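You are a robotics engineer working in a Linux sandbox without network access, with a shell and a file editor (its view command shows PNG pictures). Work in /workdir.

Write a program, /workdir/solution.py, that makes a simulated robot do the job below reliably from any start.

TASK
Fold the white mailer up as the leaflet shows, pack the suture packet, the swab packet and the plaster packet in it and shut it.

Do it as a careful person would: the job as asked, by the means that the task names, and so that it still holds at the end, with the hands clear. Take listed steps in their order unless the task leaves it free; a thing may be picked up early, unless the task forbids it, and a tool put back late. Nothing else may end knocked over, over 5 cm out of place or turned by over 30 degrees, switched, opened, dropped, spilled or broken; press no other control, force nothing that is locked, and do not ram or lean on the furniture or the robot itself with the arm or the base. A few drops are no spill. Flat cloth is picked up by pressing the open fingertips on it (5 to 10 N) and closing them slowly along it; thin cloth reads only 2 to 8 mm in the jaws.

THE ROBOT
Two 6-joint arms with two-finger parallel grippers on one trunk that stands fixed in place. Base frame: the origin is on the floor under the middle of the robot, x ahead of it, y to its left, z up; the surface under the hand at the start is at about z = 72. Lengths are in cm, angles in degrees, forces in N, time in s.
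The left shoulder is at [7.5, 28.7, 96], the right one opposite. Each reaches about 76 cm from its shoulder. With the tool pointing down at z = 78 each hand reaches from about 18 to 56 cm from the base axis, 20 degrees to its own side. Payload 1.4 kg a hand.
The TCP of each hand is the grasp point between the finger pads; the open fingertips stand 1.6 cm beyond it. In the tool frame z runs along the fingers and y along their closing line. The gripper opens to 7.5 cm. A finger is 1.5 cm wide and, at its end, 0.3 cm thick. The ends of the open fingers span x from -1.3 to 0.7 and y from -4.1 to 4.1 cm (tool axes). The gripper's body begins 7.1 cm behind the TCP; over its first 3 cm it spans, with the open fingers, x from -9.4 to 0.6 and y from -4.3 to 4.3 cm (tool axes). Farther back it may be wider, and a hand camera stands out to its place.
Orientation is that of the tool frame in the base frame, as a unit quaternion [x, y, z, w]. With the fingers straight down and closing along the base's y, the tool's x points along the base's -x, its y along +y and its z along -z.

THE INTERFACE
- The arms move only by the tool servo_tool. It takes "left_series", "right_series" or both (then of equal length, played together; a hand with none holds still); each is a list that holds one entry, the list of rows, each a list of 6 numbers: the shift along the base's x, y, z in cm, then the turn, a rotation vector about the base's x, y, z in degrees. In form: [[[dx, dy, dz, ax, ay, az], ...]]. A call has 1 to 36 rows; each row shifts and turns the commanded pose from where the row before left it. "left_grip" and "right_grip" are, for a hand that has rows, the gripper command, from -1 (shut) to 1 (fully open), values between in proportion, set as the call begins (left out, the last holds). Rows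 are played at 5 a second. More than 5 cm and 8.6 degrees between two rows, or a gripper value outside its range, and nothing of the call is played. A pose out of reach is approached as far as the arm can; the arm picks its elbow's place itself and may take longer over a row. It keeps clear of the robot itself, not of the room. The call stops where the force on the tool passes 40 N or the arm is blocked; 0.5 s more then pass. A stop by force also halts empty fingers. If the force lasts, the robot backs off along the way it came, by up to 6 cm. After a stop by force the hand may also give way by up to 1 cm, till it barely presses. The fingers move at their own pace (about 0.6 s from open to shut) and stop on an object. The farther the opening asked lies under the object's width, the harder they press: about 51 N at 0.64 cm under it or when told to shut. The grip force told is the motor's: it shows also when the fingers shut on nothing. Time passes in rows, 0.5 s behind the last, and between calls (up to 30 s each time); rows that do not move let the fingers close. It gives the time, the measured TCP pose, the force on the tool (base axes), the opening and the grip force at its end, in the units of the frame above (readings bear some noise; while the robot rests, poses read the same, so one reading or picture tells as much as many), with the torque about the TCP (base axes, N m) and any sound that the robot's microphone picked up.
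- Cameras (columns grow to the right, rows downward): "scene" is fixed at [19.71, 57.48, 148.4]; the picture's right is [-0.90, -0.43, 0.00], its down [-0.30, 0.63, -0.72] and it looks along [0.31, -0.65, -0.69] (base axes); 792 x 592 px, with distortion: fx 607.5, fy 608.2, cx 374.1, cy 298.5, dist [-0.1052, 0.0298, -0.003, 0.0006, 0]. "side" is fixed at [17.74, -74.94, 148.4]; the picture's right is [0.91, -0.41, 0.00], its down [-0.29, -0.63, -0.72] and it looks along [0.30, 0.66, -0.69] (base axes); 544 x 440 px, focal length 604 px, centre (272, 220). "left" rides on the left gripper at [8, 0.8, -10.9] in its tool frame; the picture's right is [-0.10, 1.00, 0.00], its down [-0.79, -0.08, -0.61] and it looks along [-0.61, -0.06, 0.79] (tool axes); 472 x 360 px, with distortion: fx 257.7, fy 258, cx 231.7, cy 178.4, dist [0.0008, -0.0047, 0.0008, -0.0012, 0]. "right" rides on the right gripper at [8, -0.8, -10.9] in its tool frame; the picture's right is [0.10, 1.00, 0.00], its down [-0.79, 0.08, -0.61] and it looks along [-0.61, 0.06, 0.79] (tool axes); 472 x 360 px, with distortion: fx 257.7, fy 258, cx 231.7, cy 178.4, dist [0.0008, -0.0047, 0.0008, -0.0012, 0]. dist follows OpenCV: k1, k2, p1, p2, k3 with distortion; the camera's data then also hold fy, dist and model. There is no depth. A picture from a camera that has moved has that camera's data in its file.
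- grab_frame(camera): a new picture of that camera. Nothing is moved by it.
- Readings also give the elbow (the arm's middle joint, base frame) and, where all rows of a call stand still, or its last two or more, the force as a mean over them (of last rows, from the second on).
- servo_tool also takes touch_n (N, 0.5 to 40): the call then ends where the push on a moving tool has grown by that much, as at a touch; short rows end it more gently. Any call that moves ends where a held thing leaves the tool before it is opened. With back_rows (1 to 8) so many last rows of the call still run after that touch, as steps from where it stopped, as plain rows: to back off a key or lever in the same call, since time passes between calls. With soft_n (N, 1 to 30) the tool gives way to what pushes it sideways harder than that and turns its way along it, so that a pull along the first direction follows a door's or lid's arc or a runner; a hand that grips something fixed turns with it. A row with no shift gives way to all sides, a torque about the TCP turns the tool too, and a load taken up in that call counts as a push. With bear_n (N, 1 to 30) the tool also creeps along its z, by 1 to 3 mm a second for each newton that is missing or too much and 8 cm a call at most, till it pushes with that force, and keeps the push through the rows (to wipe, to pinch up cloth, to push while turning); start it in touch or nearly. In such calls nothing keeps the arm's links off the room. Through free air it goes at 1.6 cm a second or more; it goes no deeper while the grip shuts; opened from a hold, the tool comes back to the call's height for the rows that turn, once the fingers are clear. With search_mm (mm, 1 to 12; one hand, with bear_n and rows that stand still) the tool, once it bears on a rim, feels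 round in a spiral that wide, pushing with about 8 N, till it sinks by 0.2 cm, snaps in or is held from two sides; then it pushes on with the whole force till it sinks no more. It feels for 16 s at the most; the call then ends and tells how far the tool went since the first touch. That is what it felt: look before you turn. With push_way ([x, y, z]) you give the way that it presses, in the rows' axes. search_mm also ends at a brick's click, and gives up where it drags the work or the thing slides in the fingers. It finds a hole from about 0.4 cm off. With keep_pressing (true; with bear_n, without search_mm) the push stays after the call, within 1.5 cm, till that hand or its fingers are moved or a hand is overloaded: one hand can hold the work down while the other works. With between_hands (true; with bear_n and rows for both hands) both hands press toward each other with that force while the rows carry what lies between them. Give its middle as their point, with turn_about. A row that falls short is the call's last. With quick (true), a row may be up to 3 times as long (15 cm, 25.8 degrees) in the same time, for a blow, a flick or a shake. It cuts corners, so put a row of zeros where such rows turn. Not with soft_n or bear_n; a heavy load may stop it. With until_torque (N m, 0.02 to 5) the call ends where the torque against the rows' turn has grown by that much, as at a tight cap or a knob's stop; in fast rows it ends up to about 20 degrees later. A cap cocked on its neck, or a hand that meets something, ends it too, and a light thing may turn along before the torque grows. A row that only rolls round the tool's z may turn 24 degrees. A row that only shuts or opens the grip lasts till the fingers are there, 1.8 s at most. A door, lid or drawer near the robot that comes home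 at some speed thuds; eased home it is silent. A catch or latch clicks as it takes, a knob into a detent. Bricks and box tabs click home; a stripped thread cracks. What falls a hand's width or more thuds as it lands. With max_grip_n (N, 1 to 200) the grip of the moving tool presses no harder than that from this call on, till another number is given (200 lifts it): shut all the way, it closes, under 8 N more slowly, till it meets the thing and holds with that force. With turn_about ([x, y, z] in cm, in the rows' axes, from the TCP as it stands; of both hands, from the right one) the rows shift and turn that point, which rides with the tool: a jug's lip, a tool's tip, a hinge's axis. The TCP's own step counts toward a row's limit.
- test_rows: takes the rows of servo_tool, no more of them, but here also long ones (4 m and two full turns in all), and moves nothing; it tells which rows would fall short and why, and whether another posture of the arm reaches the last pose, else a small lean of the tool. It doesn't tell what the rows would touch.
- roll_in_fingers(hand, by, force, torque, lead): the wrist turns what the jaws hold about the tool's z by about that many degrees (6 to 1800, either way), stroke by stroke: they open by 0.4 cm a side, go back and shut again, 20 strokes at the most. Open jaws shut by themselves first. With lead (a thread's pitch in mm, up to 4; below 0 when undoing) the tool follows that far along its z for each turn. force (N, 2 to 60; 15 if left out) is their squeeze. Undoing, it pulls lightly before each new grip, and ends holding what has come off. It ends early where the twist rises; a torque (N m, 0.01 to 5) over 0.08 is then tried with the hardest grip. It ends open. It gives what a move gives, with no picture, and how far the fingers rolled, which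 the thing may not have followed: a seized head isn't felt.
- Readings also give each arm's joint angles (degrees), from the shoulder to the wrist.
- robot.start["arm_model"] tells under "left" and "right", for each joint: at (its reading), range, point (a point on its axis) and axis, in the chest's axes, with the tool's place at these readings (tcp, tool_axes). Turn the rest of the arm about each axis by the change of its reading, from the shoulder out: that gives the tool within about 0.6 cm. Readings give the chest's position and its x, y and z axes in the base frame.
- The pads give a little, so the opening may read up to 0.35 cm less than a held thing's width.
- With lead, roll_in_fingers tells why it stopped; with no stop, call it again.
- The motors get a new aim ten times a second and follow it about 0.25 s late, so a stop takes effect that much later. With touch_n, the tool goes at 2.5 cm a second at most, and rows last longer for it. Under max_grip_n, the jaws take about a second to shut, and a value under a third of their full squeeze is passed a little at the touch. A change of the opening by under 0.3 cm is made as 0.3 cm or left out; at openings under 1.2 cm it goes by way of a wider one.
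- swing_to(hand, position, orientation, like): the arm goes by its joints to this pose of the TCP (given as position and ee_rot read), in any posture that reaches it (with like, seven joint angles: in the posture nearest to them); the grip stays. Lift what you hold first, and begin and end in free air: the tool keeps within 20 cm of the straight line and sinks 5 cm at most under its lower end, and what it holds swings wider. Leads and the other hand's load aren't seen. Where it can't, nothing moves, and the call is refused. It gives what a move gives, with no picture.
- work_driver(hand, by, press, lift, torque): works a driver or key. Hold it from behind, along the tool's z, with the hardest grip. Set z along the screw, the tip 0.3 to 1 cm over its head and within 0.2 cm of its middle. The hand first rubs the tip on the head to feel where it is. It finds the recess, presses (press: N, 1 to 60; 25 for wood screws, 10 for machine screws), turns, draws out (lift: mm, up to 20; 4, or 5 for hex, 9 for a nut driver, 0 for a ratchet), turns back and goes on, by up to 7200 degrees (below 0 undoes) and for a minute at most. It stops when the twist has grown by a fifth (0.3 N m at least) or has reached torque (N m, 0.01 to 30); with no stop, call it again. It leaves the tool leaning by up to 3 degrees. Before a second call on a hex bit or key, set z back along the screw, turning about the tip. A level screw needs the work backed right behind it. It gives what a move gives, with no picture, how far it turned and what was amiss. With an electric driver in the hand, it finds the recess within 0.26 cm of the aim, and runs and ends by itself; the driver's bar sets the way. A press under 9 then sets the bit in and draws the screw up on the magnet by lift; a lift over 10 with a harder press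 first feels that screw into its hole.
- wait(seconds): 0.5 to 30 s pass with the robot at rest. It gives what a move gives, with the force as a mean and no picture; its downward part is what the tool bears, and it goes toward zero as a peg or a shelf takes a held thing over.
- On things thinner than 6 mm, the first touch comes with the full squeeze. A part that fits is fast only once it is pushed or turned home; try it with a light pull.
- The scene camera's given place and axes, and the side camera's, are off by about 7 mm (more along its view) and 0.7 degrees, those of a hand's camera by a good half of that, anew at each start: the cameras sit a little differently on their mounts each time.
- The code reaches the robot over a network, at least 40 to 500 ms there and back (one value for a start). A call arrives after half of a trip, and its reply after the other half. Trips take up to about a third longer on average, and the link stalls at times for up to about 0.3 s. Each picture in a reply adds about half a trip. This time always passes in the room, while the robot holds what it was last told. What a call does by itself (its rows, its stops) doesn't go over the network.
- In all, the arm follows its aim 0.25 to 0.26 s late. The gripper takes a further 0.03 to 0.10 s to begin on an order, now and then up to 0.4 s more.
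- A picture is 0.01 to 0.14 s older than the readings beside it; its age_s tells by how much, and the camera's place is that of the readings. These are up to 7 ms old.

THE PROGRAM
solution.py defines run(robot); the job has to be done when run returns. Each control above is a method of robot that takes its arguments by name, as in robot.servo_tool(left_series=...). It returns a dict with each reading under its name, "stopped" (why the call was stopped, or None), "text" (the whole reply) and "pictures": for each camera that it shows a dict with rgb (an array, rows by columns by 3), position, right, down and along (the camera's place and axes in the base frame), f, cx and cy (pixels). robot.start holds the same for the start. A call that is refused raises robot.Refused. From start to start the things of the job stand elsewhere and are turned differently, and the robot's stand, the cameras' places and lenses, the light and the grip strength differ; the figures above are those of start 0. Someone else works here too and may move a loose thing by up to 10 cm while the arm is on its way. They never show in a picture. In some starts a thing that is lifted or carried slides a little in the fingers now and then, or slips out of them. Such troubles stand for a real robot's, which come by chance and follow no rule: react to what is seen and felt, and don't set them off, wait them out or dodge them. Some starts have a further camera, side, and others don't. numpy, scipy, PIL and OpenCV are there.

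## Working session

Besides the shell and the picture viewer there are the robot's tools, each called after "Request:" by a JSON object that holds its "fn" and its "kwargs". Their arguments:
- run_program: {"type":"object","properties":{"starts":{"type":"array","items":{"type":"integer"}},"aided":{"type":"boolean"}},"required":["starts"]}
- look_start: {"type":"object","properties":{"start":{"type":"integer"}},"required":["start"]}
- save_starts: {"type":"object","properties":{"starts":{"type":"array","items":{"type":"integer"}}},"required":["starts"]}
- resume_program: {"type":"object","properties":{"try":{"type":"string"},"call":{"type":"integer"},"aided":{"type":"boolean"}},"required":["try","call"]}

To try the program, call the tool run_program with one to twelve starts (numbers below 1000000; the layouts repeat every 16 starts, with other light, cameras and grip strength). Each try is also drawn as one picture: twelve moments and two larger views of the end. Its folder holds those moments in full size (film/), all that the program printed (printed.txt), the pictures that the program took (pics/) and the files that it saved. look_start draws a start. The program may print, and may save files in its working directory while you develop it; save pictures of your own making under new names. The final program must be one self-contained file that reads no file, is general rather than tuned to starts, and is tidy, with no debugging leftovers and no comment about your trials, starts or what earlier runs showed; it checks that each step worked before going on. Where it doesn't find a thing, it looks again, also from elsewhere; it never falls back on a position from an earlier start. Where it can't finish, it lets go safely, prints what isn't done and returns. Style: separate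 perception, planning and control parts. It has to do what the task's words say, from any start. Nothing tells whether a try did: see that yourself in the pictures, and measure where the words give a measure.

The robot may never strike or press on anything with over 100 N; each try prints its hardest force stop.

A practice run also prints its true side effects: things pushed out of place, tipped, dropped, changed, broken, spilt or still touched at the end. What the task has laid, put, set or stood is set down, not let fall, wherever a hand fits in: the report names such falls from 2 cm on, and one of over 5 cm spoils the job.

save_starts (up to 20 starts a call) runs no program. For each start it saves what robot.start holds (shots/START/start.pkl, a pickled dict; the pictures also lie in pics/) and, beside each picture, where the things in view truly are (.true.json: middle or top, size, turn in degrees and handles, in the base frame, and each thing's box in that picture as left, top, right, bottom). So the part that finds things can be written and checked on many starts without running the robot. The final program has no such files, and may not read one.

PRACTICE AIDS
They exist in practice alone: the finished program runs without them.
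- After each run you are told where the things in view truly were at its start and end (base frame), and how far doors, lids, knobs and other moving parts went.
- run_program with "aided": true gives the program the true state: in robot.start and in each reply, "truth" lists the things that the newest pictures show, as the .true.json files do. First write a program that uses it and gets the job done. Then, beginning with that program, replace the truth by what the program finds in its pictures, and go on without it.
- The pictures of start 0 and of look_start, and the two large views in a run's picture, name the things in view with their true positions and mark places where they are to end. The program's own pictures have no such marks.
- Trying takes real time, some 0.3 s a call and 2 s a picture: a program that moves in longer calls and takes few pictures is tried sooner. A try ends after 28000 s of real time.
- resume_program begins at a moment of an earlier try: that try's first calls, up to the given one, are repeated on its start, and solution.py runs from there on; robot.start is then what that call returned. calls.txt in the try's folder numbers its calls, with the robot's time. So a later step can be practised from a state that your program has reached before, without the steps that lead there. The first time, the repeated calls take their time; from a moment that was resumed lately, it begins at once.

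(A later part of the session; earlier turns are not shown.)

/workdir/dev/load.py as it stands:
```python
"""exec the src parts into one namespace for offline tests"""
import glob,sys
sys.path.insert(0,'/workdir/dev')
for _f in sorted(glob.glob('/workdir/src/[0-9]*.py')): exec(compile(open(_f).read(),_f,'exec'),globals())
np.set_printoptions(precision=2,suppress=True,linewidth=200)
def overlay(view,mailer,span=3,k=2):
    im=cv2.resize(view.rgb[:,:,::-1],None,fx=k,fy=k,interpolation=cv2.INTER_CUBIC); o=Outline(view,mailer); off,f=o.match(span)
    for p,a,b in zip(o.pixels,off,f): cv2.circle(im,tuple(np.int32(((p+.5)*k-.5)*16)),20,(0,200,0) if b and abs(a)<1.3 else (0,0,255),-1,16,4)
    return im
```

```bash
cd /workdir && cat src/60_moves.py
```

```text
# ======================================================================================
# Control: the moves of the hands on the mailer and the packets
# ======================================================================================

SIDE_WALL_U = -1.5      # where the fingers work on a side wall, clear of the standing lid
LID_V = -1.5            # ... and on the lid
LID_PITCH = 35          # of a hand at the standing lid, which is near the end of its reach
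ROLLING = 3.2           # the opening of fingers that roll a side wall over


class Moves:
    def __init__(self, robot):
        self.crew = Crew(robot)
        self.mailer, self.pins = None, {}

    def place(self, side):
        return Place(self.mailer, side)

    def pinch_fold(self, pinch, now):
        """Rolls up a flap that is folded by `now`, without pulling on the rest of the blank."""
        crew, side, root = self.crew, pinch.side, pinch.root(now)
        hand, dip = crew.hands[side], pinch.dip if now < 5 else -1

        def pressing(share, opening, force=24, pace=STEADY, dip=0):
            return hand.eased(pinch.waypoint(self.mailer, root, share, opening, force, pace, dip), 10.5 - share)

        first = pressing(0, OPEN, 0, SLOW, dip)
        crew.swing(raised(first, 8), openings={side: OPEN})
        crew.approach(raised(first, 1.5))
        crew.follow(first, replace(first, push=24 * DOWN))
        root[:2] = self.place(side).local(hand.point(first.at))[:2]
        crew.follow(pressing(0, OPEN - 0.6, pace=0.1, dip=dip), openings={side: 0},
                    max_grip_n=pinch.bite if now < 5 else 9, rest=3)
        if now < 20:
            crew.follow(pressing(0.5, hand.opening - 0.3), pressing(1, hand.opening - 0.8, 16))
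        else:
            for share in (0.17, 0.33, 0.5, 0.67, 0.83, 1, 1, 1, 1, 1):
                narrower = max(hand.opening - 0.9, 0)
                crew.follow(pressing(share, max(hand.opening - 0.5, 0), 24 - 8 * share), openings={side: narrower}, max_grip_n=12)
        for share, force in ((0.9, 5), (0.7, 2), (0.4, 0)):
            wider = min(hand.opening + 2, OPEN)
            crew.follow(pressing(share, wider, force, 2), openings={side: wider}, max_grip_n=200)
            root += 0.3 * pinch.inward
        crew.follow(raised(pressing(0.2, OPEN, 0), 1.5), raised(pressing(0.1, OPEN, 0, 2), 9), openings={side: OPEN})
        self.stand_by(side)

    def stand_by(self, *sides):
        mailer = facing_robot(self.mailer, 8)
        self.crew.swing(*(standby(Place(mailer, side)) for side in sides), openings=dict.fromkeys(sides, OPEN))

    def pin(self, side, point, turn, force=20, opening=0):
        """Holds the mailer down with the fingertips."""
        crew, at = self.crew, self.place(side)
        goal = at(point, turn, SLOW, at=lowest(turn))
        crew.swing(raised(goal, 12), openings={side: opening})
        crew.approach(replace(raised(goal, 1.5), pace=STEADY))
        crew.follow(goal, replace(goal, push=force * DOWN))
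        self.pins[side] = point, turn, goal.at, force

    def unpin(self, side):
        _, turn, corner, _ = self.pins.pop(side)
        at = self.place(side)
        goal = at(at.local(self.crew.hands[side].point(corner)), turn, SLOW, at=corner)
        self.crew.follow(goal, raised(goal, 1.5), replace(raised(goal, 12), pace=FAST))
        self.stand_by(side)

    @contextmanager
    def holding(self, side, let_go):
        """While one hand holds, the other works. After trouble, that one backs off before the first lets go."""
        try:
            yield
        except Trouble:
            self.back_off(-side)
            raise
        finally:
            let_go(side)

    def pinned(self, side, *how):
        self.pin(side, *how)
        return self.holding(side, self.unpin)

    def push_along(self, there, back, meanwhile=lambda: None):
        side = there[0].side
        self.crew.swing(there[0], openings={side: 0})
        self.crew.follow(*there, rest=4)
        meanwhile()
        self.crew.follow(*back)
        self.stand_by(side)

    def drag(self, side, shift):
        """Presses the fingertips on the middle of the flat blank and draws it along the table."""
        turn = posture(145)
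        self.pin(side, MIDDLE, rotation([0, 0, -side * self.mailer.yaw]) @ turn, 10, OPEN)
        first = Waypoint(side, self.crew.hands[side].point(lowest(turn)), self.crew.hands[side].pose()[1],
                         9 * DOWN + 3 * unit(shift), lowest(turn), 0.8)
        last = replace(first, point=first.point + shift)
        self.mailer = self.mailer.moved_to(*self.mailer.pose + 0.8 * shift)
        self.crew.follow(first, last, replace(last, push=3 * DOWN))
        self.unpin(side)

    def look_from(self, *poses):
        """The views of the hands' cameras from these poses."""
        views = []
        for goal in poses:
            self.crew.swing(goal, openings={goal.side: OPEN})
            views.append(self.crew.look(goal.side))
        return views

    def come_over_ears(self, side):
        at = self.place(side)
        self.crew.swing(at((-4, 19, 16), posture(180, 10, -30)), at((-2, 14, 11), EDGES_DOWN), openings={side: OPEN})

    def draw_front_wall(self, side):
        """Presses the edge of one finger on the front ear and draws the front wall upright by it.

        Gives a move that lays both fingers on the ears, or None if the finger has slipped off.
        """
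        crew, at, hand, folds = self.crew, self.place(side), self.crew.hands[side], self.mailer.folds
        first, *way = (on_front_ear(at, *now) for now in np.linspace((folds[FRONT], folds[part(side, "front ear")]), (84, 84), 4))
        crew.approach(replace(first, point=first.point + at.axes @ [-1, 0, 2.2], pace=STEADY), raised(first, 1),
                      openings={side: EAR_SPAN}, max_grip_n=200)
        crew.follow(replace(first, push=at.axes @ [1.5, 0, 0]), replace(first, push=at.axes @ [3, 0, -8]))
        higher = np.clip(hand.point(first.at)[2] - first.point[2], -0.5, 0.5)
        if (hand.point(first.at) - first.point) @ at.axes[:, 0] < -0.9:
            return None
        crew.follow(*(replace(raised(goal, higher), push=at.axes @ push) for goal, push in zip(way, ([3, 0, -11], [2, 0, -14], [0, 0, -14]))))
        off = hand.point(first.at) - raised(way[-1], higher).point

        def hold_ears(wall, opening):
            goal = raised(on_both_ears(at, wall, opening), higher)
            crew.follow(replace(goal, push=19 * DOWN), openings={side: opening}, max_grip_n=15)

        return hold_ears if off[2] > -0.7 and abs(off @ at.axes[:, 0]) < 1.4 else None

    def lift_off_ears(self, side):
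        at, hand = self.place(side), self.crew.hands[side]
        goal = at(at.local(hand.point(EDGE)), EDGES_DOWN, SLOW, at=EDGE)
        self.crew.follow(goal, replace(raised(goal, max(TABLE_Z + 9 - goal.point[2], 0)), pace=0.7))

    def let_go_of_ears(self, side):
        at = self.place(side)
        self.lift_off_ears(side)
        self.crew.follow(at((-2, 14, 11), EDGES_DOWN, 2))
        self.crew.swing(at((-4, 19, 16), posture(180, 10, -30)))
        self.stand_by(side)

    def lift_side_wall(self, side):
        """Takes the inner wall by its faces and lifts it, which raises the outer wall."""
        crew, at = self.crew, self.place(side)
        outer, top, inner = (part(side, name) for name in ("outer wall", "wall top", "inner wall"))
        now, bent = self.mailer.folds[outer], self.mailer.bend(side)

        def at_wall(rise, bend, lever, gap=0.0, opening=0.0, pace=STEADY):
            turn = posture(180, 28, max(rise + bend, np.interp(lever, (4.5, 5.2, 8), (35, 45, 50))) - 90)
            point = at.behind(inner, (SIDE_WALL_U, 16.3 + lever), gap, {outer: rise, top: 0, inner: bend})
            return at(np.maximum(point, [-np.inf, -np.inf, 0.7]), turn, pace, at=fingertip(turn, -1, opening))

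        bend = max(bent, 35 - now)
        first = at_wall(now, bent, 8, 1.35, 3.2)
        crew.swing(raised(first, 6), openings={side: 3.2})
        crew.approach(raised(first, 1.5))
        crew.follow(first, at_wall(now, bent, 5.2, 1.2, 3.2), at_wall(now, bend, 4.5, 0, 3.2), at_wall(now, bend, 2.5, 0, 3.2))
        crew.follow(at_wall(now + 12, bend, 2.5, opening=0.3), openings={side: 0}, max_grip_n=12, rest=3)
        if crew.hands[side].opening < 0.1:
            raise Trouble("the inner wall is not between the fingers")
        most = np.clip(105 - bent, 50, 72)
        crew.follow(*(at_wall(rise, min(np.interp(rise, (15, most), (bend, max(bent, 20))), 112 - rise), 2.5, opening=0.3)
                      for rise in steps(min(now + 20, most), most, 10)))
        crew.follow(at_wall(40, max(bent, 15), 3.5, 0.5, 4), openings={side: 4}, max_grip_n=200)
        crew.follow(at_wall(40, max(bent, 15), 9, 1.5, 4, 2))
        self.stand_by(side)

    def astride(self, side, v, z, force=0, pace=0.7):
        """Waypoint of fingers on both sides of a side wall."""
        return self.place(side)((SIDE_WALL_U, v, z), posture(180, 28), pace, force * DOWN)

    def on_outer_wall(self, side, v, z, lean, inward=0, down=0, pace=0.5, opening=ROLLING):
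        """Waypoint of the lower one of two leaning fingers; the upper one reaches over the wall's top."""
        turn = posture(180, 28, -lean)
        return self.place(side)((SIDE_WALL_U, v, z), turn, pace, (0, -inward, -down), fingertip(turn, -1, opening))

    def roll_side_wall(self, side):
        """Pushes the outer wall upright and begins to roll the inner wall over the ears."""
        crew, at, leaning = self.crew, self.place(side), posture(180, 28, -58)
        outer, inner = part(side, "outer wall"), part(side, "inner wall")

        def behind(name, v, rise, finger, opening):
            point = at.behind(name, (SIDE_WALL_U, v), 0.1, {outer: rise, inner: max(self.mailer.folds[inner], 20)})
            return at(point, leaning, at=fingertip(leaning, finger, opening))

        if self.mailer.bend(side) > 80:
            now = self.mailer.folds[outer]
            up = [behind(outer, 14.5, rise, -1, ROLLING) for rise in steps(now, max(now, 80), 15)]
            outside = replace(up[0], point=up[0].point + at.axes @ [0, 2.5, 0.5], pace=2)
            crew.swing(backed(outside, 5), openings={side: ROLLING})
            crew.approach(outside)
        else:
            up = [behind(inner, 18.5, rise, 1, ROLLING) for rise in (60, 75, 80)]
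            outside = at((SIDE_WALL_U, 23.6, 1.2), posture(180, 28, -35))      # the front ear may hold the wall down flat
            crew.swing(raised(outside, 10), openings={side: 0})
            crew.approach(replace(raised(outside, 1.5), pace=2))
            crew.follow(outside, at((SIDE_WALL_U, 20.6, 1.1), posture(180, 28, -46)), at((SIDE_WALL_U, 18.2, 1.6), leaning),
                        *(behind(inner, 18.5, rise, 1, 0) for rise in (28, 45, 52)))
        crew.follow(*up, self.on_outer_wall(side, 9.4, 5.2, 58, 2), openings={side: ROLLING}, rest=2, max_grip_n=200)

    def press_ridge(self, side, home):
        """The upper finger presses right on the wall's narrow top, so that its crease gives and not only the inner wall's.

        The hand rights itself as it presses, which makes the inner wall help.
        """
        crew, on_ridge = self.crew, self.on_outer_wall(side, 9.6, 3.6, 58, 0, 12)
        crew.follow(self.on_outer_wall(side, 9.6, 4.5, 58, 0, 6), on_ridge)
        _, v, z = self.place(side).local(crew.hands[side].point(on_ridge.at))
        for lean, opening, lower, force in ((58, ROLLING, 0.4, 28), (50, 2.7, 0.1, 27), (42, 2.2, -0.1, 26)):
            with suppress(FellShort):
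                crew.follow(self.on_outer_wall(side, v, z - lower, lean, 1.5, force, opening=opening), openings={side: opening})
            if crew.clicks >= home:
                break
            if crew.hands[side].point(on_ridge.at)[2] < TABLE_Z + 1.5:
                raise Trouble("the fingers have slipped off the side wall")
        crew.follow(self.on_outer_wall(side, 9.5, 3.4, lean - 3, 0, 6, 2, opening))
        crew.follow(self.on_outer_wall(side, 9.6, 3, 25, 0, 2, STEADY), openings={side: ROLLING})

    def stroke_side_wall(self, side, opening, home):
        """Squeezes the two layers of a side wall together and slides down them, which draws the tabs into their slots.

        So light a squeeze comes out differently each time, and is taken anew till the fingers can slide with it.
        """
        crew, hand = self.crew, self.crew.hands[side]
        crew.follow(self.astride(side, 8.7, 1.6), openings={side: 2})
        for _ in range(5):
            crew.follow(self.astride(side, 9, 1.6), openings={side: 1.5})
            crew.grip(side, opening)
            if crew.clicks >= home:
                return
            if 7 < hand.squeeze < 18:
                break
            opening -= 0.04 * (hand.squeeze <= 7)
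        if hand.squeeze < 2 and hand.opening < 0.7:
            raise Trouble("the side wall is not between the fingers")
        with suppress(FellShort):
            crew.follow(hand.eased(self.astride(side, 9, 1.3, min(2 * hand.squeeze, 30)), 11.3), rest=3)
        crew.follow(self.astride(side, 9, hand.point()[2] - TABLE_Z, 5))

    def seat_side_wall(self, side):
        """Works on a rolled side wall till its tabs click home. Tells whether both did."""
        crew, home = self.crew, self.crew.clicks + 2
        sprung_back = {part(side, "outer wall"): 51, part(side, "wall top"): 42, part(side, "inner wall"): 66}
        for attempt in range(3):
            if attempt:
                crew.follow(self.astride(side, 8.4, 2.2), openings={side: ROLLING})
                crew.follow(self.on_outer_wall(side, 9.6, 3.4, 25, 1, pace=STEADY), self.on_outer_wall(side, 9.4, 5, 58, 2, pace=STEADY))
            self.press_ridge(side, home)
            self.mailer = self.mailer.with_folds(sprung_back)
            crew.follow(self.astride(side, 8.2, 1.6))
            for opening in (0.79, 0.76):
                if crew.clicks < home:
                    self.stroke_side_wall(side, opening, home)
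            if crew.clicks >= home:
                break
        for opening, v in ((3.5, 8.7), (5.5, 8.5), (OPEN, 8.5)):
            crew.follow(self.astride(side, v, 2.8), openings={side: opening})
        crew.follow(self.astride(side, 8.5, 7), self.astride(side, 9, 11), self.astride(side, 14, 14, pace=FAST))
        return crew.clicks >= home

    def slide(self, way, arrived):
        """Takes the standing front wall between the fingers and slides the mailer along by it."""
        crew, first, last = self.crew, way[0], way[-1]
        crew.swing(raised(first, 8), openings={first.side: 5})
        crew.approach(replace(backed(first, 4), pace=2), first)
        if not 0.1 < crew.grip(first.side, 0, 25) < 1:
            raise Trouble("the front wall is not between the fingers")
        self.mailer = arrived
        crew.follow(*(raised(goal, 0.2) for goal in way), last)
        crew.grip(first.side, 5, rest=2)
        crew.follow(backed(last, 4), replace(raised(last, 8), pace=FAST))

    def check_hold(self, side, packet):
        if abs(self.crew.hands[side].opening - packet.width) > 0.8:
            raise Trouble(f"the {packet.name} is not in the fingers")

    def take_packet(self, packet, grasp):
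        crew = self.crew
        crew.approach(replace(backed(grasp, 3), pace=2))
        crew.follow(grasp)
        crew.grip(grasp.side, 0, 10)
        self.check_hold(grasp.side, packet)
        crew.follow(raised(grasp, 4))
        self.check_hold(grasp.side, packet)

    def set_down(self, packet, goal):
        crew = self.crew
        crew.approach(replace(raised(goal, 4), pace=2))
        self.check_hold(goal.side, packet)
        crew.follow(goal)
        crew.grip(goal.side, OPEN, 10, rest=2)
        crew.follow(raised(goal, 3), replace(backed(goal, 9), pace=2))

    def rake(self, side, packet):
        """Draws a packet that is too far off toward the hand's shoulder."""
        x, y, _ = [packet.x, packet.y, 0] - self.crew.hands[side].arm.points[0]
        at, turn = Place(Mailer(packet.x, packet.y, np.degrees(np.arctan2(y, x))), side), posture(90, 0, 47)
        far = max(at.local(corner)[0] for corner in packet.corners())
        behind, near = at((min(far + 1.5, 69 - np.hypot(x, y)), 0, 0.8), turn), at((far - 10, 0, 0.8), turn)
        self.crew.swing(raised(near, 9), openings={side: 0})
        self.crew.approach(raised(behind, 3))
        self.crew.follow(behind, near, raised(near, 9))
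        x, y, _ = at((-9, 0, 0), turn).point
        return replace(packet, x=x, y=y)

    def put_in(self, side, packet, pitch):
        """Lays the packet that a hand holds into the box, at its level."""
        crew, at, turn = self.crew, self.place(side), posture(90, max(pitch, -5), 17)
        above = at((-1, 0.5, 11), turn, 2, at=PADS)
        crew.swing(at((-3, 27, 11), turn, at=PADS))
        self.check_hold(side, packet)
        crew.approach(above)
        self.check_hold(side, packet)
        crew.follow(at((1.5 - 0.2 * packet.level, 0.5, 1.9 + packet.level), turn, at=PADS))
        crew.grip(side, packet.width + 0.8, 10, rest=2)
        crew.follow(replace(above, pace=STEADY))

    def look_inside(self, side):
        crew, at, turn = self.crew, self.place(side), posture(90, 13, 15)
        crew.follow(at((-1.5, 0.5, 12), turn, 2, at=PADS), openings={side: 5.5}, max_grip_n=200)
        view = crew.look(side)
        crew.follow(at((-3, 16, 14), turn, FAST, at=PADS))
        return view

    def on_tuck_flap(self, side, fold, lid=None, gap=0.0, v=2, push=(0, 0, 0), pace=STEADY):
        """Waypoint of fingers that hold the tuck flap from above, if it and the lid were folded so."""
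        at, folds = self.place(side), self.mailer.folds
        lid = folds[LID] if lid is None else lid
        point = at.behind(TUCK, (23.7 + gap, v), -CARD / 2, {TUCK: fold, LID: lid})
        return at(point, posture(90, LID_PITCH, folds[BACK] + lid + fold - 90), pace, push)

    def hold_lid(self, side):
        """Comes to the tuck flap from the side, edge on, and grips it."""
        crew, now = self.crew, self.mailer.folds[TUCK]
        crew.swing(self.place(side)((0, 19, 22), posture(90, LID_PITCH)), self.on_tuck_flap(side, now, gap=2, v=15), openings={side: 5})
        crew.approach(self.on_tuck_flap(side, now, gap=2, v=11.5))
        hold = self.on_tuck_flap(side, now)
        crew.follow(self.on_tuck_flap(side, now, gap=2, v=4, pace=1.5), hold)
        if crew.grip(side, 0, 40) < 0.1:
            raise Trouble("the tuck flap is not between the fingers")
        if (crew.hands[side].point() - hold.point) @ hold.turn[:, 2] > 1:
            raise Trouble("the fingers have sunk to the tuck flap's crease")
        crew.follow(replace(hold, push=8 * DOWN))

    def let_go_of_lid(self, side, fold, lid=None):
        crew = self.crew
        crew.follow(self.on_tuck_flap(side, fold, lid))
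        crew.grip(side, 4.5, rest=2)
        crew.follow(self.on_tuck_flap(side, fold, lid, 2.5, 3), self.on_tuck_flap(side, fold, lid, 2.5, 16, pace=2))
        crew.swing(self.place(side)((-2, 19, 21), posture(90, LID_PITCH)))
        self.stand_by(side)

    def bend_tuck_flap(self, side):
        """With the tuck flap in the fingers: folds it, then eases the lid's stiff crease by leaning the lid forward."""
        now, lid = self.mailer.folds["tuck flap"], self.mailer.folds["lid"]
        self.crew.follow(*(self.on_tuck_flap(side, fold, np.interp(fold, (40, 120), (lid, -28)), push=np.interp(fold, (30, 60), (8, 2)) * DOWN)
                           for fold in [*steps(now, 120, 10), 90, 65]))
        self.crew.follow(*(self.on_tuck_flap(side, 58 - 0.6 * fold, max(fold, lid), push=(-onward, 0, -4))
                           for fold, onward in ((0, 0), (10, 3), (20, 3), (30, 2), (38, 1))))
        self.let_go_of_lid(side, 56, max(16, lid))

    def on_side_wall(self, side, point, opening, push=(0, 0, 0), pace=SLOW):
        """Waypoint of the upper one of two leaning fingers."""
        turn = posture(180, 28, -50)
        return self.place(side)(point, turn, pace, push, fingertip(turn, 1, opening))

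    def pin_side_wall(self, side):
        """Holds the box down with one fingertip on top of a side wall; the other one finds the wall's outer face."""
        crew, top = self.crew, np.array([1, 8.7, HEIGHT + CARD])
        crew.swing(self.on_side_wall(side, top + [0, 6, 5], 1.2), openings={side: 1.2})
        crew.approach(self.on_side_wall(side, top + [0, 1.2, 0.5], 1.2, pace=STEADY))
        crew.follow(self.on_side_wall(side, top, 1.2), self.on_side_wall(side, top, 1.2, (0, -1, -16)))

    def let_go_of_side_wall(self, side):
        """The wall is wedged between the fingers, so they stop pressing before they open, and open before they rise."""
        crew = self.crew
        top = self.place(side).local(crew.hands[side].point(self.on_side_wall(side, np.zeros(3), 1.2).at))
        for opening, height, force in ((1.2, 0, 2), (2.7, 0.3, 0), (4.2, 0.5, 0)):
            crew.follow(self.on_side_wall(side, top + [0, 0, height], opening, force * DOWN, STEADY), openings={side: opening})
        crew.follow(*(self.on_side_wall(side, top + shift, 4.2, pace=pace)
                      for shift, pace in (([0, 0.6, 1.2], SLOW), ([0, 2.5, 3], STEADY), ([0, 7, 5], FAST))))
        self.stand_by(side)

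    def on_lid(self, side, lid, lean, opening, gap=0.0, force=3):
        """Waypoint of the rear finger on the lid, if that leant by `lid` from the upright."""
        at, turn = self.place(side), posture(90, LID_PITCH, lean)
        point = at.behind("lid", (17.5, LID_V), gap, {"lid": lid + 90 - self.mailer.folds["back wall"]})
        return at(point, turn, 0.6, force * DOWN, fingertip(turn, -1, opening))

    def lower_lid(self, side, radius=9.55):
        """One finger keeps the tuck flap bent just enough to pass the front wall while the other brings the lid down."""
        crew, at, hand = self.crew, self.place(side), self.crew.hands[side]
        back = self.mailer.folds["back wall"] - 90
        now, bent = back + self.mailer.folds["lid"], self.mailer.folds["tuck flap"]
        hinge = at.behind("lid", (11.72, LID_V), -CARD / 2, {})

        def polar(which):
            u, _, z = at.local(hand.point(fingertip(hand.pose()[1], which, hand.opening) * [1, side, 1])) - hinge
            return np.hypot(u, z), np.degrees(np.arctan2(-u, z))

        turn, widest = posture(90, LID_PITCH), 5.8
        over = [at(at.behind("tuck flap", (26.4, LID_V), 0, {"tuck flap": fold, "lid": now - back + 0.15 * (fold - bent)}),
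                   turn, 0.6, rotation([0, -30, 0]) @ [0, 0, -2], fingertip(turn, 1, widest)) for fold in steps(bent, 108, 12)]
        first = replace(over[0], push=np.zeros(3))
        crew.swing(replace(first, point=first.point + at.axes @ [0, 12, 2.5]), openings={side: widest})
        crew.approach(replace(raised(first, 2), pace=2))
        crew.follow(first, *over[1:])
        inward, onward = 2.3, 1.5
        for angles in ((52, 60, 68, 75, 81, 85, 85), (75, 70, 70, 81, 85, 85)):
            for angle in angles:
                turn, about_hinge = posture(90, LID_PITCH, np.clip(angle - 66, 0, 14)), rotation([0, -angle, 0])
                opening = max(hand.opening - 0.4, 4.4)
                crew.follow(at(hinge + about_hinge @ [0, 0, radius], turn, 0.7, about_hinge @ [-onward, 0, -inward],
                               fingertip(turn, 1, opening)), openings={side: opening})
                distance, reached = polar(1)
                inward = np.clip(inward + 1.2 * (distance - radius) - 0.15, -1, 4.5)
                onward = np.clip(onward + 0.3 * (angle - reached), 0, 7)
            if polar(-1)[1] > 61:
                break
            radius, inward, onward = radius - 0.5, inward + 0.5, 1.5
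        else:
            raise Trouble("the lid does not come down")
        crew.follow(self.on_lid(side, 71, 14, 5.4, force=6), openings={side: 5.4})
        crew.follow(self.on_lid(side, 74, 3, 6, force=6), self.on_lid(side, 78, 0, 7, force=6), openings={side: 7})

    def come_onto_lid(self, side):
        goal = self.on_lid(side, self.mailer.folds[BACK] + self.mailer.folds[LID] - 90, 0, 7, force=0)
        self.crew.swing(raised(goal, 8), openings={side: 7})
        self.crew.follow(goal)

    def press_lid_home(self, side):
        shut = self.on_lid(side, 90, 0, 7)
        self.crew.follow(shut, replace(shut, push=12 * DOWN), rest=3)
        self.crew.follow(shut, self.on_lid(side, 90, 0, 7, 2, 0), replace(self.on_lid(side, 90, 0, 7, 10, 0), pace=2))
        self.stand_by(side)

    def back_off(self, *sides):
        """Lets go of whatever these hands hold or press, and takes them up and out of the way."""
        for side in sides:
            hand = self.crew.hands[side]
            hand.forget_plan()
            here = Waypoint(side, hand.point(), hand.pose()[1], np.zeros(3), TIP, STEADY)
            clear = backed(here, 4)
            clear = replace(raised(clear, max(TABLE_Z + 14 - clear.point[2], 0)), pace=2)
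            opening = min(hand.opening + 2.5, OPEN)
            for goal in (here, backed(here, 4), clear) if here.point[2] < TABLE_Z + 16 else ():
                with suppress(Trouble):
                    self.crew.follow(goal, openings={side: opening}, max_grip_n=200)
        for side in sorted(sides, key=lambda side: -side * self.crew.hands[side].point()[1]):
            with suppress(Trouble):
                self.stand_by(side)
```

```bash
cd /workdir && cat src/00_head.py src/50_ctl.py; cat dev/kinbot.py | head -80; grep -n "^def " dev/geo.py tmp/geo.py 2>/dev/null
```

```text
"""Folds the white mailer up, packs the three packets in it and shuts it.

Lengths are in cm, angles in degrees, forces in N. The mailer's own frame has its origin on the
table under the middle of its floor, u toward the lid, v to the left of that and z up.
"""
import re
from contextlib import contextmanager, suppress
from dataclasses import dataclass, field, replace
from functools import partial
from itertools import cycle, product, takewhile

import cv2
import numpy as np
from scipy.ndimage import map_coordinates
from scipy.optimize import least_squares
from scipy.spatial.transform import Rotation

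TABLE_Z = 72.0
SIDES = LEFT, RIGHT = 1, -1
SIDE_NAME = {LEFT: "left", RIGHT: "right"}


class Trouble(Exception):
    """A step did not go as planned."""


class FellShort(Trouble):
    """An arm could not follow its command all the way."""


class GiveUp(Exception):
    """A step has failed too often."""


# ======================================================================================
# Geometry
# ======================================================================================

def unit(vector):
    vector = np.asarray(vector, float)
    return vector / np.linalg.norm(vector, axis=-1, keepdims=True)


def cross_matrix(a):
    return np.array([[0, -a[2], a[1]], [a[2], 0, -a[0]], [-a[1], a[0], 0]])


def rotation(rotvec):
    """Matrix of a rotation vector in degrees."""
    return cv2.Rodrigues(np.radians(np.asarray(rotvec, float)))[0]


def rotvec_of(matrix):
    return np.degrees(Rotation.from_matrix(matrix).as_rotvec())


def about_z(angle):
    return rotation([0, 0, angle])


def cosd(angle):
    return np.cos(np.radians(angle))


def sind(angle):
    return np.sin(np.radians(angle))


def wrapped(angle, period=360):
    return (angle + period / 2) % period - period / 2


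def steps(first, last, most):
    """Evenly spaced values from first to last, no more than `most` apart."""
    return np.linspace(first, last, int(np.ceil(abs(last - first) / most)) + 1)


# ======================================================================================
# Control
# ======================================================================================

class Hand:
    """Turns waypoints into poses to command, feeding friction, sag and the wanted push forward."""

    def __init__(self, start, side):
        self.side, self.name = side, SIDE_NAME[side]
        self.arm = Arm(start, side)
        self.read(start)
        self.forget_plan()
        self.command = self.read_pose

    def read(self, reply):
        self.joints = np.array(reply[f"{self.name}_joint angles"])[JOINTS]
        self.read_pose = (np.array(reply[f"{self.name}_position"]),
                          Rotation.from_quat(reply[f"{self.name}_ee_rot"]).as_matrix())
        self.opening = reply[f"{self.name}_opening"]
        self.squeeze = reply[f"{self.name}_grasp_force"]
        self.force = np.array(reply[f"{self.name}_wrist_force"])

    def forget_plan(self):
        """Starts afresh from the readings."""
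        self.planned, self.moving, self.push, self.load = self.joints, np.zeros(6), np.zeros(3), np.zeros(6)

    def pose(self):
        return self.arm.true_pose(self.joints - FLEX * self.load, self.moving)

    def point(self, at=TIP):
        tcp, turn = self.pose()
        return tcp + turn @ at

    def eased(self, goal, most):
        """The waypoint with no more push than keeps the command so near. One farther off passes for a blocked arm."""
        q = self.joints_for(goal.point, goal.turn, goal.at, self.planned, self.arm.home)
        give = COMPLIANCE * self.arm.torques(q, goal.point, goal.push)
        distance = np.linalg.norm(self.arm.pose(q + give)[0] - self.arm.pose(q)[0])
        return replace(goal, push=goal.push * most / max(distance, most))

    def command_for(self, q, at=TIP, push=np.zeros(3)):
        self.moving = np.clip(self.moving + 4 * (q - self.planned) / FRICTION_LAG, -1, 1)
        self.planned, self.push = q, push
        tcp, tool = self.arm.pose(q)
        self.load = self.arm.torques(q, tcp + tool @ at, push)
        aim = q + (FRICTION_LAG + BACKLASH) * self.moving - SAG * self.arm.weight_torques(q) + COMPLIANCE * self.load
        return self.arm.pose(np.clip(aim, self.arm.limits[0] + 0.5, self.arm.limits[1] - 0.5))

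    def joints_for(self, point, turn, at, *seeds):
        for near in seeds or [self.planned]:
            q = self.arm.readings_for(point, turn, near, at)
            if q is not None:
                return q
        self.forget_plan()
        raise Trouble(f"the {self.name} hand can't reach {np.round(point)}")

    def commands_through(self, waypoints):
        commands = []
        for goal in waypoints:
            tcp, turn = self.arm.true_pose(self.planned, 0)
            point, push = tcp + turn @ goal.at, self.push
            twist = rotvec_of(goal.turn @ turn.T)
            count = int(max(np.linalg.norm(goal.point - point) / goal.pace,
                            np.linalg.norm(twist) / min(7.5, 4 * goal.pace),
                            np.linalg.norm(goal.push - push) / 6)) + 1
            for share in np.arange(1, count + 1) / count:
                q = self.joints_for(point + share * (goal.point - point), rotation(twist * share) @ turn, goal.at)
                commands.append(self.command_for(q, goal.at, push + share * (goal.push - push)))
        return commands

    def commands_by_joints(self, goal):
        """The way to a waypoint along a straight line in the joints' angles."""
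        first, last = self.planned, self.joints_for(goal.point, goal.turn, goal.at, self.planned, self.arm.home)
        count = int((np.abs(last - first) / [4, 4, 5, 6, 6, 8]).max()) + 1
        way = [self.arm.clear_of_trunk(first + share * (last - first)) for share in np.arange(1, count) / count]
        return [self.command_for(q) for q in [*way, last]]

    def step_to(self, command):
        step = np.r_[command[0] - self.command[0], rotvec_of(command[1] @ self.command[1].T)]
        self.command = command
        return step

    def take_back(self, steps_not_played):
        for step in steps_not_played[::-1]:
            self.command = self.command[0] - step[:3], rotation(-step[3:]) @ self.command[1]
        self.forget_plan()

    def trim(self, gain=0.6):
        """In free air: makes up for the distance between the planned pose and the one read."""
        wanted, wanted_turn = self.arm.pose(self.planned + BACKLASH * self.moving)
        position, turn = self.arm.pose(self.joints)
        self.command = (self.command[0] + gain * (position - wanted),
                        rotation(gain * rotvec_of(turn @ wanted_turn.T)) @ self.command[1])


class Crew:
    """The two hands and the cameras."""

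    def __init__(self, robot):
        self.robot = robot
        self.hands = {side: Hand(robot.start, side) for side in (LEFT, RIGHT)}
        self.fixed_cameras = [name for name in ("scene", "side") if name in robot.start["pictures"]]
        self.fixed_poses = {}       # of these cameras, as measured
        self.clicks = 0

    def send(self, hands, rows, **options):
        """Plays one call. Tells the row in which it ended because something slipped from the fingers, if it did."""
        series = {f"{hand.name}_series": [rows[:, index].tolist()] for index, hand in enumerate(hands)}
        try:
            reply = self.robot.servo_tool(**series, **options)
        except self.robot.Refused as refusal:
            for index, hand in enumerate(hands):
                hand.take_back(rows[:, index])
            raise Trouble(str(refusal)) from refusal
        self.take(reply)
        if stop := reply["stopped"]:
            slipped = re.search(r"row (\d+).*left the tool", stop)
            pressing = {side: [hand.command] for side, hand in self.hands.items()
                        if hand not in hands and hand.name not in stop and hand.push.any()}
            for side, hand in self.hands.items():    # a stop takes both hands' commands back to where they are
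                hand.command = hand.read_pose
                if side not in pressing and not slipped:
                    hand.forget_plan()
            self.play(pressing, rest=0)
            if not slipped:
                raise FellShort(stop)
            return int(slipped[1])
        if short := next((text for key, text in reply.items() if "out of reach" in key), None):
            last = max(map(int, re.findall(r"row (\d+)", str(short))), default=len(rows))
            for index, hand in enumerate(hands):
                hand.take_back(rows[last:, index])
            raise FellShort(f"a hand fell short in {short}")
        return None

    def take(self, reply):
        for hand in self.hands.values():
            hand.read(reply)
        self.clicks += str(reply.get("heard")).count("click")

    def play(self, commands, openings=None, rest=1, **options):
        """Plays commands ({side: poses}) together, with the grippers set to `openings` ({side: cm})."""
        openings = openings or {}
        hands = [self.hands[side] for side in {*commands, *openings}]
        own = [commands.get(hand.side) or [hand.command] for hand in hands]
        queue = [[poses[min(index, len(poses) - 1)] for poses in own] for index in range(max(map(len, own), default=0) + rest)]
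        for side, opening in openings.items():
            options[f"{SIDE_NAME[side]}_grip"] = float(np.clip(2 * opening / OPEN - 1, -1, 1))
        while queue:
            rows, taken = [], []
            while queue and len(rows) < 30:
                step = np.array([hand.step_to(pose) for hand, pose in zip(hands, queue[0])])
                parts = int((np.linalg.norm(step.reshape(-1, 2, 3), axis=2) / [4.9, 8.5]).max()) + 1
                rows += [step / parts] * parts
                taken += [None] * (parts - 1) + [queue.pop(0)]
            if slipped_in := self.send(hands, np.array(rows), **options):
                queue[:0] = filter(None, taken[slipped_in - 1:])

    def follow(self, *waypoints, openings=None, **options):
        """Leads each hand through its own waypoints, both at once."""
        sides = {goal.side for goal in waypoints}
        self.play({side: self.hands[side].commands_through([goal for goal in waypoints if goal.side == side])
                   for side in sides}, openings, **options)

    def approach(self, *waypoints, **options):
        """Follows waypoints through free air and trims what is left over at the last."""
        self.follow(*waypoints, **options)
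        for side in {goal.side for goal in waypoints}:
            self.hands[side].trim()

    def swing(self, *waypoints, openings=None):
        """Takes each hand through its waypoints by the joints, in free air."""
        commands = {}
        for goal in waypoints:
            commands.setdefault(goal.side, []).extend(self.hands[goal.side].commands_by_joints(goal))
        self.play(commands, openings, rest=2)
        for side in commands:
            self.hands[side].trim(0.4)

    def grip(self, side, opening, force=200, rest=4):
        self.play({}, {side: opening}, rest=rest, max_grip_n=force)
        return self.hands[side].opening

    def look(self, camera):
        """A view from a fixed camera (by name) or from a hand's (by side)."""
        name = SIDE_NAME.get(camera, camera)
        view = View(self.robot.grab_frame(camera=name)["pictures"][name])
        if camera in self.hands:
            hand = self.hands[camera]
            view.read_pose, view.joints, view.moving = hand.read_pose, hand.joints, hand.moving
            view.hide(hand_shapes(hand.opening) @ hand.read_pose[1].T + hand.read_pose[0])
            view.position, view.axes = hand.arm.true_camera(view)
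        elif camera in self.fixed_poses:
            view.position, view.axes = self.fixed_poses[camera]
        return view


"""Kinematic stand-in: no physics, checks reach and guard distances, records the hands' hulls."""
import pickle
from load import *
import load,geo
class KinBot:
    class Refused(Exception): pass
    def __init__(s,n=10,check=True):
        s.st=pickle.load(open(f'/workdir/shots/{n}/start.pkl','rb')); s.arm={h:Arm(s.st,g) for h,g in(('left',1),('right',-1))}
        s.q={h:np.array(s.st[h+'_joint angles'])[JOINTS] for h in s.arm}; s.cmd={h:a.pose(s.q[h]) for h,a in s.arm.items()}; s.g=dict(left=7.5,right=7.5); s.hold=dict(left=0,right=0)
        s.t=0; s.n=0; s.check=check; s.trace=[]; s.guard={}; s.label=''; s.start=dict(s.st,**s.reply())
    def reply(s,**more):
        r=dict(stopped=None,t=s.t,**more)
        for h,a in s.arm.items():
            p,R=a.pose(s.q[h]); r.update({h+'_position':p,h+'_ee_rot':Rotation.from_matrix(R).as_quat(),h+'_joint angles':np.insert(s.q[h],2,0),h+'_opening':max(s.g[h],s.hold[h]),h+'_wrist_force':np.zeros(3),h+'_grasp_force':10})
        return r
    def servo_tool(s,max_grip_n=None,**a):
        s.n+=1; H=[h for h in s.arm if h+'_series' in a]; n=len(a[H[0]+'_series'][0]); more={}; s.t+=n/5+.8
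        for h in H:
            if h+'_grip' in a: s.g[h]=(a[h+'_grip']+1)*3.75
        for i in range(n):
            for h in H:
                r=np.array(a[h+'_series'][0][i]); s.cmd[h]=s.cmd[h][0]+r[:3],rotation(r[3:])@s.cmd[h][1]
                q=s.arm[h].solve(*s.cmd[h],s.q[h],np.zeros(3),s.arm[h].limits+[[-2],[2]])
                if q is None: more['out of reach']=1
                else: s.q[h]=q
            s.trace.append((s.n,s.label,dict(s.q),{h:max(s.g[h],s.hold[h]) for h in s.g}))
            if s.check and (i%3==0 or i==n-1):
                A={h:geo.arm_parts(geo.KIN[h],h,s.q[h],s.g[h]) for h in s.q}
                for w in [geo.nearest(A['left'],A['right'],3)]+[geo.nearest({h[0]+k:v for k,v in A[h].items() if k!='upper'},{'beam':geo.BEAM},3) for h in H]:
                    if w[1]: k=(s.label,w[1],w[2]); s.guard[k]=min(s.guard.get(k,9),round(w[0],1))
        return s.reply(**more)
    def wait(s,seconds): s.t+=seconds; return s.reply()
def ideal():
    for k in('SAG','FLEX','BACKLASH','COMPLIANCE'): getattr(load,k)[:]=0
    load.FRICTION_LAG[:]=1e-6; load.STIFFNESS[:]=1e9
def low_shapes(bot,z=2.6):
    "xy hulls of the parts of the hands under z"
    out=[]
    for n,label,q,g in bot.trace:
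        for h in q:
            p,R=bot.arm[h].pose(q[h])
            if p[2]>72+14: continue
            for k,v in geo.arm_parts(geo.KIN[h],h,q[h],g[h]).items():
                d=v[:,2]-72-z
                if d.min()<0:
                    a,b=v[d<0],v[d>=0]; pts=[a]
                    if len(b): t=((72+z-a[:,2])[:,None]/(b[None,:,2]-a[:,None,2]))[...,None]; pts.append((a[:,None]+t*(b[None]-a[:,None])).reshape(-1,3))
                    out.append((label,np.vstack(pts)))
    return out
dev/geo.py:4:def boxv(x,y,z): return np.array([[a,b,c] for a in x for b in y for c in z],float)
dev/geo.py:5:def cyl(a,b,r,n=12):
dev/geo.py:8:def finger(sg,op):
dev/geo.py:14:def hand_parts(side,op):
dev/geo.py:26:def arm_parts(kin,side,q,op):
dev/geo.py:39:def draw(pic,parts,im=None,wire=False,M=None,c=None):
dev/geo.py:63:def vcam(pos,at,f=700,W=520,H=400):
dev/geo.py:66:def dist(a,b):
dev/geo.py:70:def nearest(PA,PB,cut=8):
dev/geo.py:81:def rect(u0,u1,v0,v1): return [(u0,v0),(u1,v0),(u1,v1),(u0,v1)]
dev/geo.py:95:def frames(ang):
dev/geo.py:102:def panels(ang,frame=(np.zeros(3),0)):
dev/geo.py:109:def solve(h,tip,R,q0=None):
dev/geo.py:116:def check(frame,ang,hands,view=None,quiet=False):
```

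```bash
cd /workdir && sed -n 1,38p dev/geo.py; sed -n 66,108p dev/geo.py; cat tmp/r3.py | head -70; cat tmp/ed1.py
```

```text
from kin import *
import cv2
from scipy.spatial import ConvexHull
def boxv(x,y,z): return np.array([[a,b,c] for a in x for b in y for c in z],float)
def cyl(a,b,r,n=12):
    a=np.array(a,float);b=np.array(b,float);d=unit(b-a);u=unit(np.cross(d,[.3,.5,.8]));v=np.cross(d,u)
    ring=np.array([r*(u*np.cos(t)+v*np.sin(t)) for t in np.arange(n)*2*np.pi/n]); return np.vstack([a+ring,b+ring])
def finger(sg,op):
    lev=[(1.6,-.85,.25,.24),(0,-2.2,.3,.6),(-2.7,-4.5,.45,1.5),(-5.2,-9.2,.6,2.35),(-7.1,-9.4,.6,2.35)]
    out=[]
    for a,b in zip(lev[:-1],lev[1:]):
        out.append(np.vstack([boxv(l[1:3],[sg*op/2,sg*(op/2+l[3])],[l[0]]) for l in (a,b)]))
    return out
def hand_parts(side,op):
    cy=.8 if side=='left' else -.8
    P={}
    for sg,n in((1,'fa'),(-1,'fb')):
        for i,v in enumerate(finger(sg,op)): P[f'{n}{i}']=v
    P['plate']=boxv([-9.4,.6],[-4.3,4.3],[-7.1,-8.6])
    P['motor']=cyl([-4.4,0,-8.6],[-4.4,0,-19.2],2.9)
    P['crank']=boxv([-9.2,-7],[-1.8,1.8],[-8.6,-12.3])
    P['bar']=boxv([-2,8.5],[cy-.6,cy+.6],[-11.5,-12.7])
    a=np.array([-.61,0,.79]);d=np.array([-.79,0,-.61])
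    P['cam']=np.array([[8,cy,-10.9]+a*i+d*j+np.array([0,k,0]) for i in(0,-2.4) for j in(-1.3,1.3) for k in(-1.3,1.3)])
    return P
def arm_parts(kin,side,q,op):
    p,R,P,A=kin.chain(q); out={k:v@R.T+p for k,v in hand_parts(side,op).items()}
    y=A[3]; zt=np.cross(A[4],y); zt*=np.sign(zt@R[:,2]); x=np.cross(y,zt); x*=np.sign(x@(P[4]-P[3]))
    j5=P[3]+7.4*zt
    out['j5']=cyl(j5+x*3.2,j5+x*9.2,2.9)
    out['l4']=np.array([P[3]+x*i+y*j+zt*k for i,k in((0,-2),(7.5,1),(7.5,5),(0,2.5)) for j in(-3,3)])
    out['j4']=cyl(P[3]-3.3*y,P[3]+3.3*y,3.0)
    f=unit(P[3]-P[2]); n=np.cross(f,y); n*=np.sign(n[2]+1e-6) 
    ff=unit(24.5*f-6*n); nn=unit(6*f+24.5*n)
    out['fore']=cyl(P[2]+6*nn,P[3],3.0); out['elbow']=np.vstack([cyl(P[2]-4.5*y,P[2]+4.5*y,3.5),cyl(P[2]+6*nn+2*ff-4.5*y,P[2]+6*nn+2*ff+4.5*y,3)])
    out['upper']=cyl(P[1],P[2],3.0)
    return out
BEAM=boxv([-7,16],[-43,43],[79.5,87])
def dist(a,b):
    c=a.mean(0); W=1e3
    A=np.zeros((5,len(a)+len(b))); A[:3,:len(a)]=(a-c).T; A[:3,len(a):]=-(b-c).T; A[3,:len(a)]=W; A[4,len(a):]=W
    x,_=nnls(A,np.array([0,0,0,W,W]),maxiter=500); return np.linalg.norm(A[:3]@x)
def nearest(PA,PB,cut=8):
    best=(cut,None,None)
    sa={k:(v.mean(0),np.linalg.norm(v-v.mean(0),axis=1).max()) for k,v in PA.items()}
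    sb={k:(v.mean(0),np.linalg.norm(v-v.mean(0),axis=1).max()) for k,v in PB.items()}
    pairs=sorted((np.linalg.norm(sa[i][0]-sb[j][0])-sa[i][1]-sb[j][1],i,j) for i in PA for j in PB)
    for lb,i,j in pairs:
        if lb>=best[0]: break
        d=dist(PA[i],PB[j])
        if d<best[0]: best=(d,i,j)
    return best
# ---- mailer: flat polygons (u,v), parent, hinge point, hinge axis
def rect(u0,u1,v0,v1): return [(u0,v0),(u1,v0),(u1,v1),(u0,v1)]
PAN={'base':(None,None,None,rect(-5.4,5.4,-9.32,9.32)),
 'front':('base',(-5.4,0),(0,1),rect(-11.7,-5.4,-9.1,9.1)),
 'back':('base',(5.4,0),(0,-1),rect(5.4,11.72,-9.1,9.1)),
 'lid':('back',(11.72,0),(0,-1),rect(11.72,22.2,-8.35,8.35)),
 'tuck':('lid',(22.2,0),(0,-1),[(22.2,-7.9),(25.9,-7.85),(27.3,-7.25),(27.9,-5.85),(27.9,5.85),(27.3,7.25),(25.9,7.85),(22.2,7.9)])}
for S_,g in(('L',1),('R',-1)):
    m=lambda pts:[(u,g*v) for u,v in pts]
    PAN[S_+'fe']=('front',(0,g*9.0),(g,0),m([(-5.85,9),(-5.85,13.7),(-6.2,14.1),(-9.95,14.1),(-11.38,11.65),(-11.45,9)]))
    PAN[S_+'be']=('back',(0,g*9.0),(g,0),m([(5.85,9),(5.85,13.7),(6.2,14.1),(9.95,14.1),(11.33,11.65),(11.4,9)]))
    PAN[S_+'out']=('base',(0,g*9.32),(g,0),m(rect(-5.52,5.52,9.32,15.64)))
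    PAN[S_+'top']=(S_+'out',(0,g*15.64),(g,0),m(rect(-5.15,5.15,15.64,16.3)))
    PAN[S_+'in']=(S_+'top',(0,g*16.3),(g,0),m([(-5.15,16.3),(5.15,16.3),(4.85,22.5),(-4.85,22.5)]))
    PAN[S_+'wing']=('lid',(0,g*8.25),(g,0),m([(11.9,8.25),(12.6,10.3),(14.2,12.25),(16.4,13.73),(19.6,13.73),(21.45,8.25)]))
def frames(ang):
    F={}
    for n,(par,pt,ax,poly) in PAN.items():
        if par is None: F[n]=(np.eye(3),np.zeros(3)); continue
        R=rod(np.array([*ax,0.]),np.radians(ang.get(n,ang.get(n[1:],0) if n[0] in 'LR' else 0))); c=np.array([*pt,.15]); Rp,tp=F[par]
        F[n]=(Rp@R,Rp@(c-R@c)+tp)
    return F
def panels(ang,frame=(np.zeros(3),0)):
    F=frames(ang); out={}
    for n,(_,_,_,poly) in PAN.items():
        v=np.array([[u,w,z] for u,w in poly for z in(0,.3)]); out[n]=(v@F[n][0].T+F[n][1])@Rz(frame[1]).T+frame[0]
    return out
import pickle
_st=pickle.load(open('/workdir/shots/10/start.pkl','rb')); KIN={h:Kin(_st,h) for h in('left','right')}
"kinematic dry run of the whole flow on the layouts; perception replaced by the truth"
import sys; sys.path.insert(0,'/workdir/dev')
from kinbot import *
from top import *
import load
ideal(); import os; SY=float(os.environ.get("SY",0))
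def dry(n,whole=False,T=None):
    T=T or truth(n); m=T['white mailer']; M=Mailer(*m['centre'][:2],wrapped(m['yaw']+90)); bot=KinBot(n); job=Job(bot); crew=job.crew
    W={p.name:replace(p,x=T[p.name]['centre'][0],y=T[p.name]['centre'][1],yaw=wrapped(T[p.name]['yaw'],180)) for p in PACKETS}; W0=dict(W); log=[]
    st=start(n); fixed=[View(st['pictures'][c]) for c in crew.fixed_cameras]
    for v in fixed: aim_roughly(v,M,3.2); fit_edges([v],M,(8,5,3,3),camera=(1,1))
    crew.look=lambda c:None
    def bearings():
        bot.label='cal'; crew.swing(*map(parked,SIDES))
        for side in SIDES: job.look_from(*calibration_looks(M,side),parked(side))
        job.mailer=M; job.look_over_table(); job.bare=bare_table(fixed,M); edge=[30.5,26.5,26.5,26,21,21,30.5,23,21,30.5,25,35.7,30,26,20.5,28.5][n%16]; job.bare&=MAP_X>edge+1; job.station=np.array([np.clip(edge+6.4,36,43),SY,0])
    def over():
        for side in SIDES: job.look_from(*table_looks(side))
        job.packets={k:W[k] for k in job.packets}
    def survey(*s): job.mailer=refolded(job.mailer.with_folds(job.stirred),{}); job.stirred={}
    job.get_bearings=bearings; job.look_over_table=over; job.survey=survey; job.check_hold=lambda *a:0
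    load.find_packet=lambda v,p:(W[p.name],.1); load.shows_inside=lambda *a:True
    def wrap(name,after=None):
        f=getattr(job,name)
        def g(*a):
            bot.label=name; r=f(*a)
            if after: after(r,*a)
            return r
        setattr(job,name,g)
    def raked(r,side,p): W[p.name]=r; log.append('rake '+p.name[:3])
    def aside(r,name,_): W[name]=job.packets[name]; log.append(f'{name[:3]}->{W[name].x:.0f},{W[name].y:.0f}')
    wrap('rake',raked); wrap('move_aside',aside); wrap('drag',lambda r,s,sh:log.append(f'drag{s}')); wrap('pack'); wrap('slide',lambda r,w,a:log.append(f'slide{w[0].side}>{a.yaw:.0f}')); wrap('pinch_fold',lambda r,p,now:log.append(f'pin{p.side},{p.crease[1]},{p.camera},{p.pitch[1]}') if p.crease[0]<0 and now<5 else 0)
    wrap('reach_for',lambda r,name:log.append(f'p{r[1]}'))
    for k in 'crease_inner_wall raise_front_wall raise_back_wall fold_ears lock_side_wall fold_wing fold_tuck_flap lower_lid press_lid_home'.split(): wrap(k)
    ch=job.crew.grip
    def grip(side,op,*a,**k): bot.hold[SIDE_NAME[side]]=.3; return ch(side,op,*a,**k)
    crew.grip=grip; bot.hold=dict(left=.3,right=.3)
    try:
        if whole: job.do()
        else:
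            bearings(); job.stand_by(*SIDES); job.achieve('lay',job.is_in_place,job.put_in_place,tries=12); job.station[0]=max(41,job.station[0]); job.mailer=Mailer(job.station[0],0,0,{k:0 if k in(LID,TUCK) or 'wing' in k else 90 for k in CREASES})
            for k in list(job.packets): job.pack(k)
    except (Trouble,GiveUp) as e: log.append(f'FAIL {e}')
    # clearance of the standing box while fetching packets
    B={k:v for k,v in zip(PANELS,job.mailer.corners()) if k in('lid','left lid wing','right lid wing','tuck flap')}; near=(9,)
    if not whole:
      for _,l,q,g in bot.trace[::2]:
        if l in('pack','reach_for') and _>n_drag(bot):
            for h in q: near=min(near,geo.nearest({k:v for k,v in geo.arm_parts(geo.KIN[h],h,q[h],g[h]).items() if k!='upper'},B,3)[:3],key=lambda x:x[0])
    print(n,f't{bot.t:.0f} x{job.station[0]:.0f}',*log,{k:float(v) for k,v in bot.guard.items() if v<2},'box',np.round(near[0],1),near[1:],flush=True)
    im=from_above(fixed[0],fixed[0].rgb)[0][...,::-1].copy(); im[job.bare]=im[job.bare]*[.7,1,.7]; nd=needed_room(M,np.array([36,0,0])); im[nd]=im[nd]*[.8,.8,1]
    im[cells_under([p.corners() for p in W.values()])]=255,0,0
    return cv2.resize(im[:19:-1,::-1],None,fx=1.5,fy=1.5)
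def n_drag(bot): return max([t[0] for t in bot.trace if t[1]=='slide']+[0])+3
if __name__=='__main__':
    ims=[dry(int(n),'w' in sys.argv) for n in sys.argv[1:] if n!='w']
    while len(ims)%4: ims.append(ims[0]*0)
    cv2.imwrite(f'/workdir/tmp/m{int(sys.argv[1])//8}.png',np.vstack([np.hstack(ims[i:i+4]) for i in range(0,len(ims),4)]))
import re
def sub(f,a,b,n=1):
    s=open(f).read(); assert s.count(a)>=1,(f,a); assert n==0 or s.count(a)==n,(f,a,s.count(a)); open(f,'w').write(s.replace(a,b))
def between(f,a,b,new):
    s=open(f).read(); i=s.index(a); j=s.index(b,i) if b else len(s); open(f,'w').write(s[:i]+new+s[j:])
```

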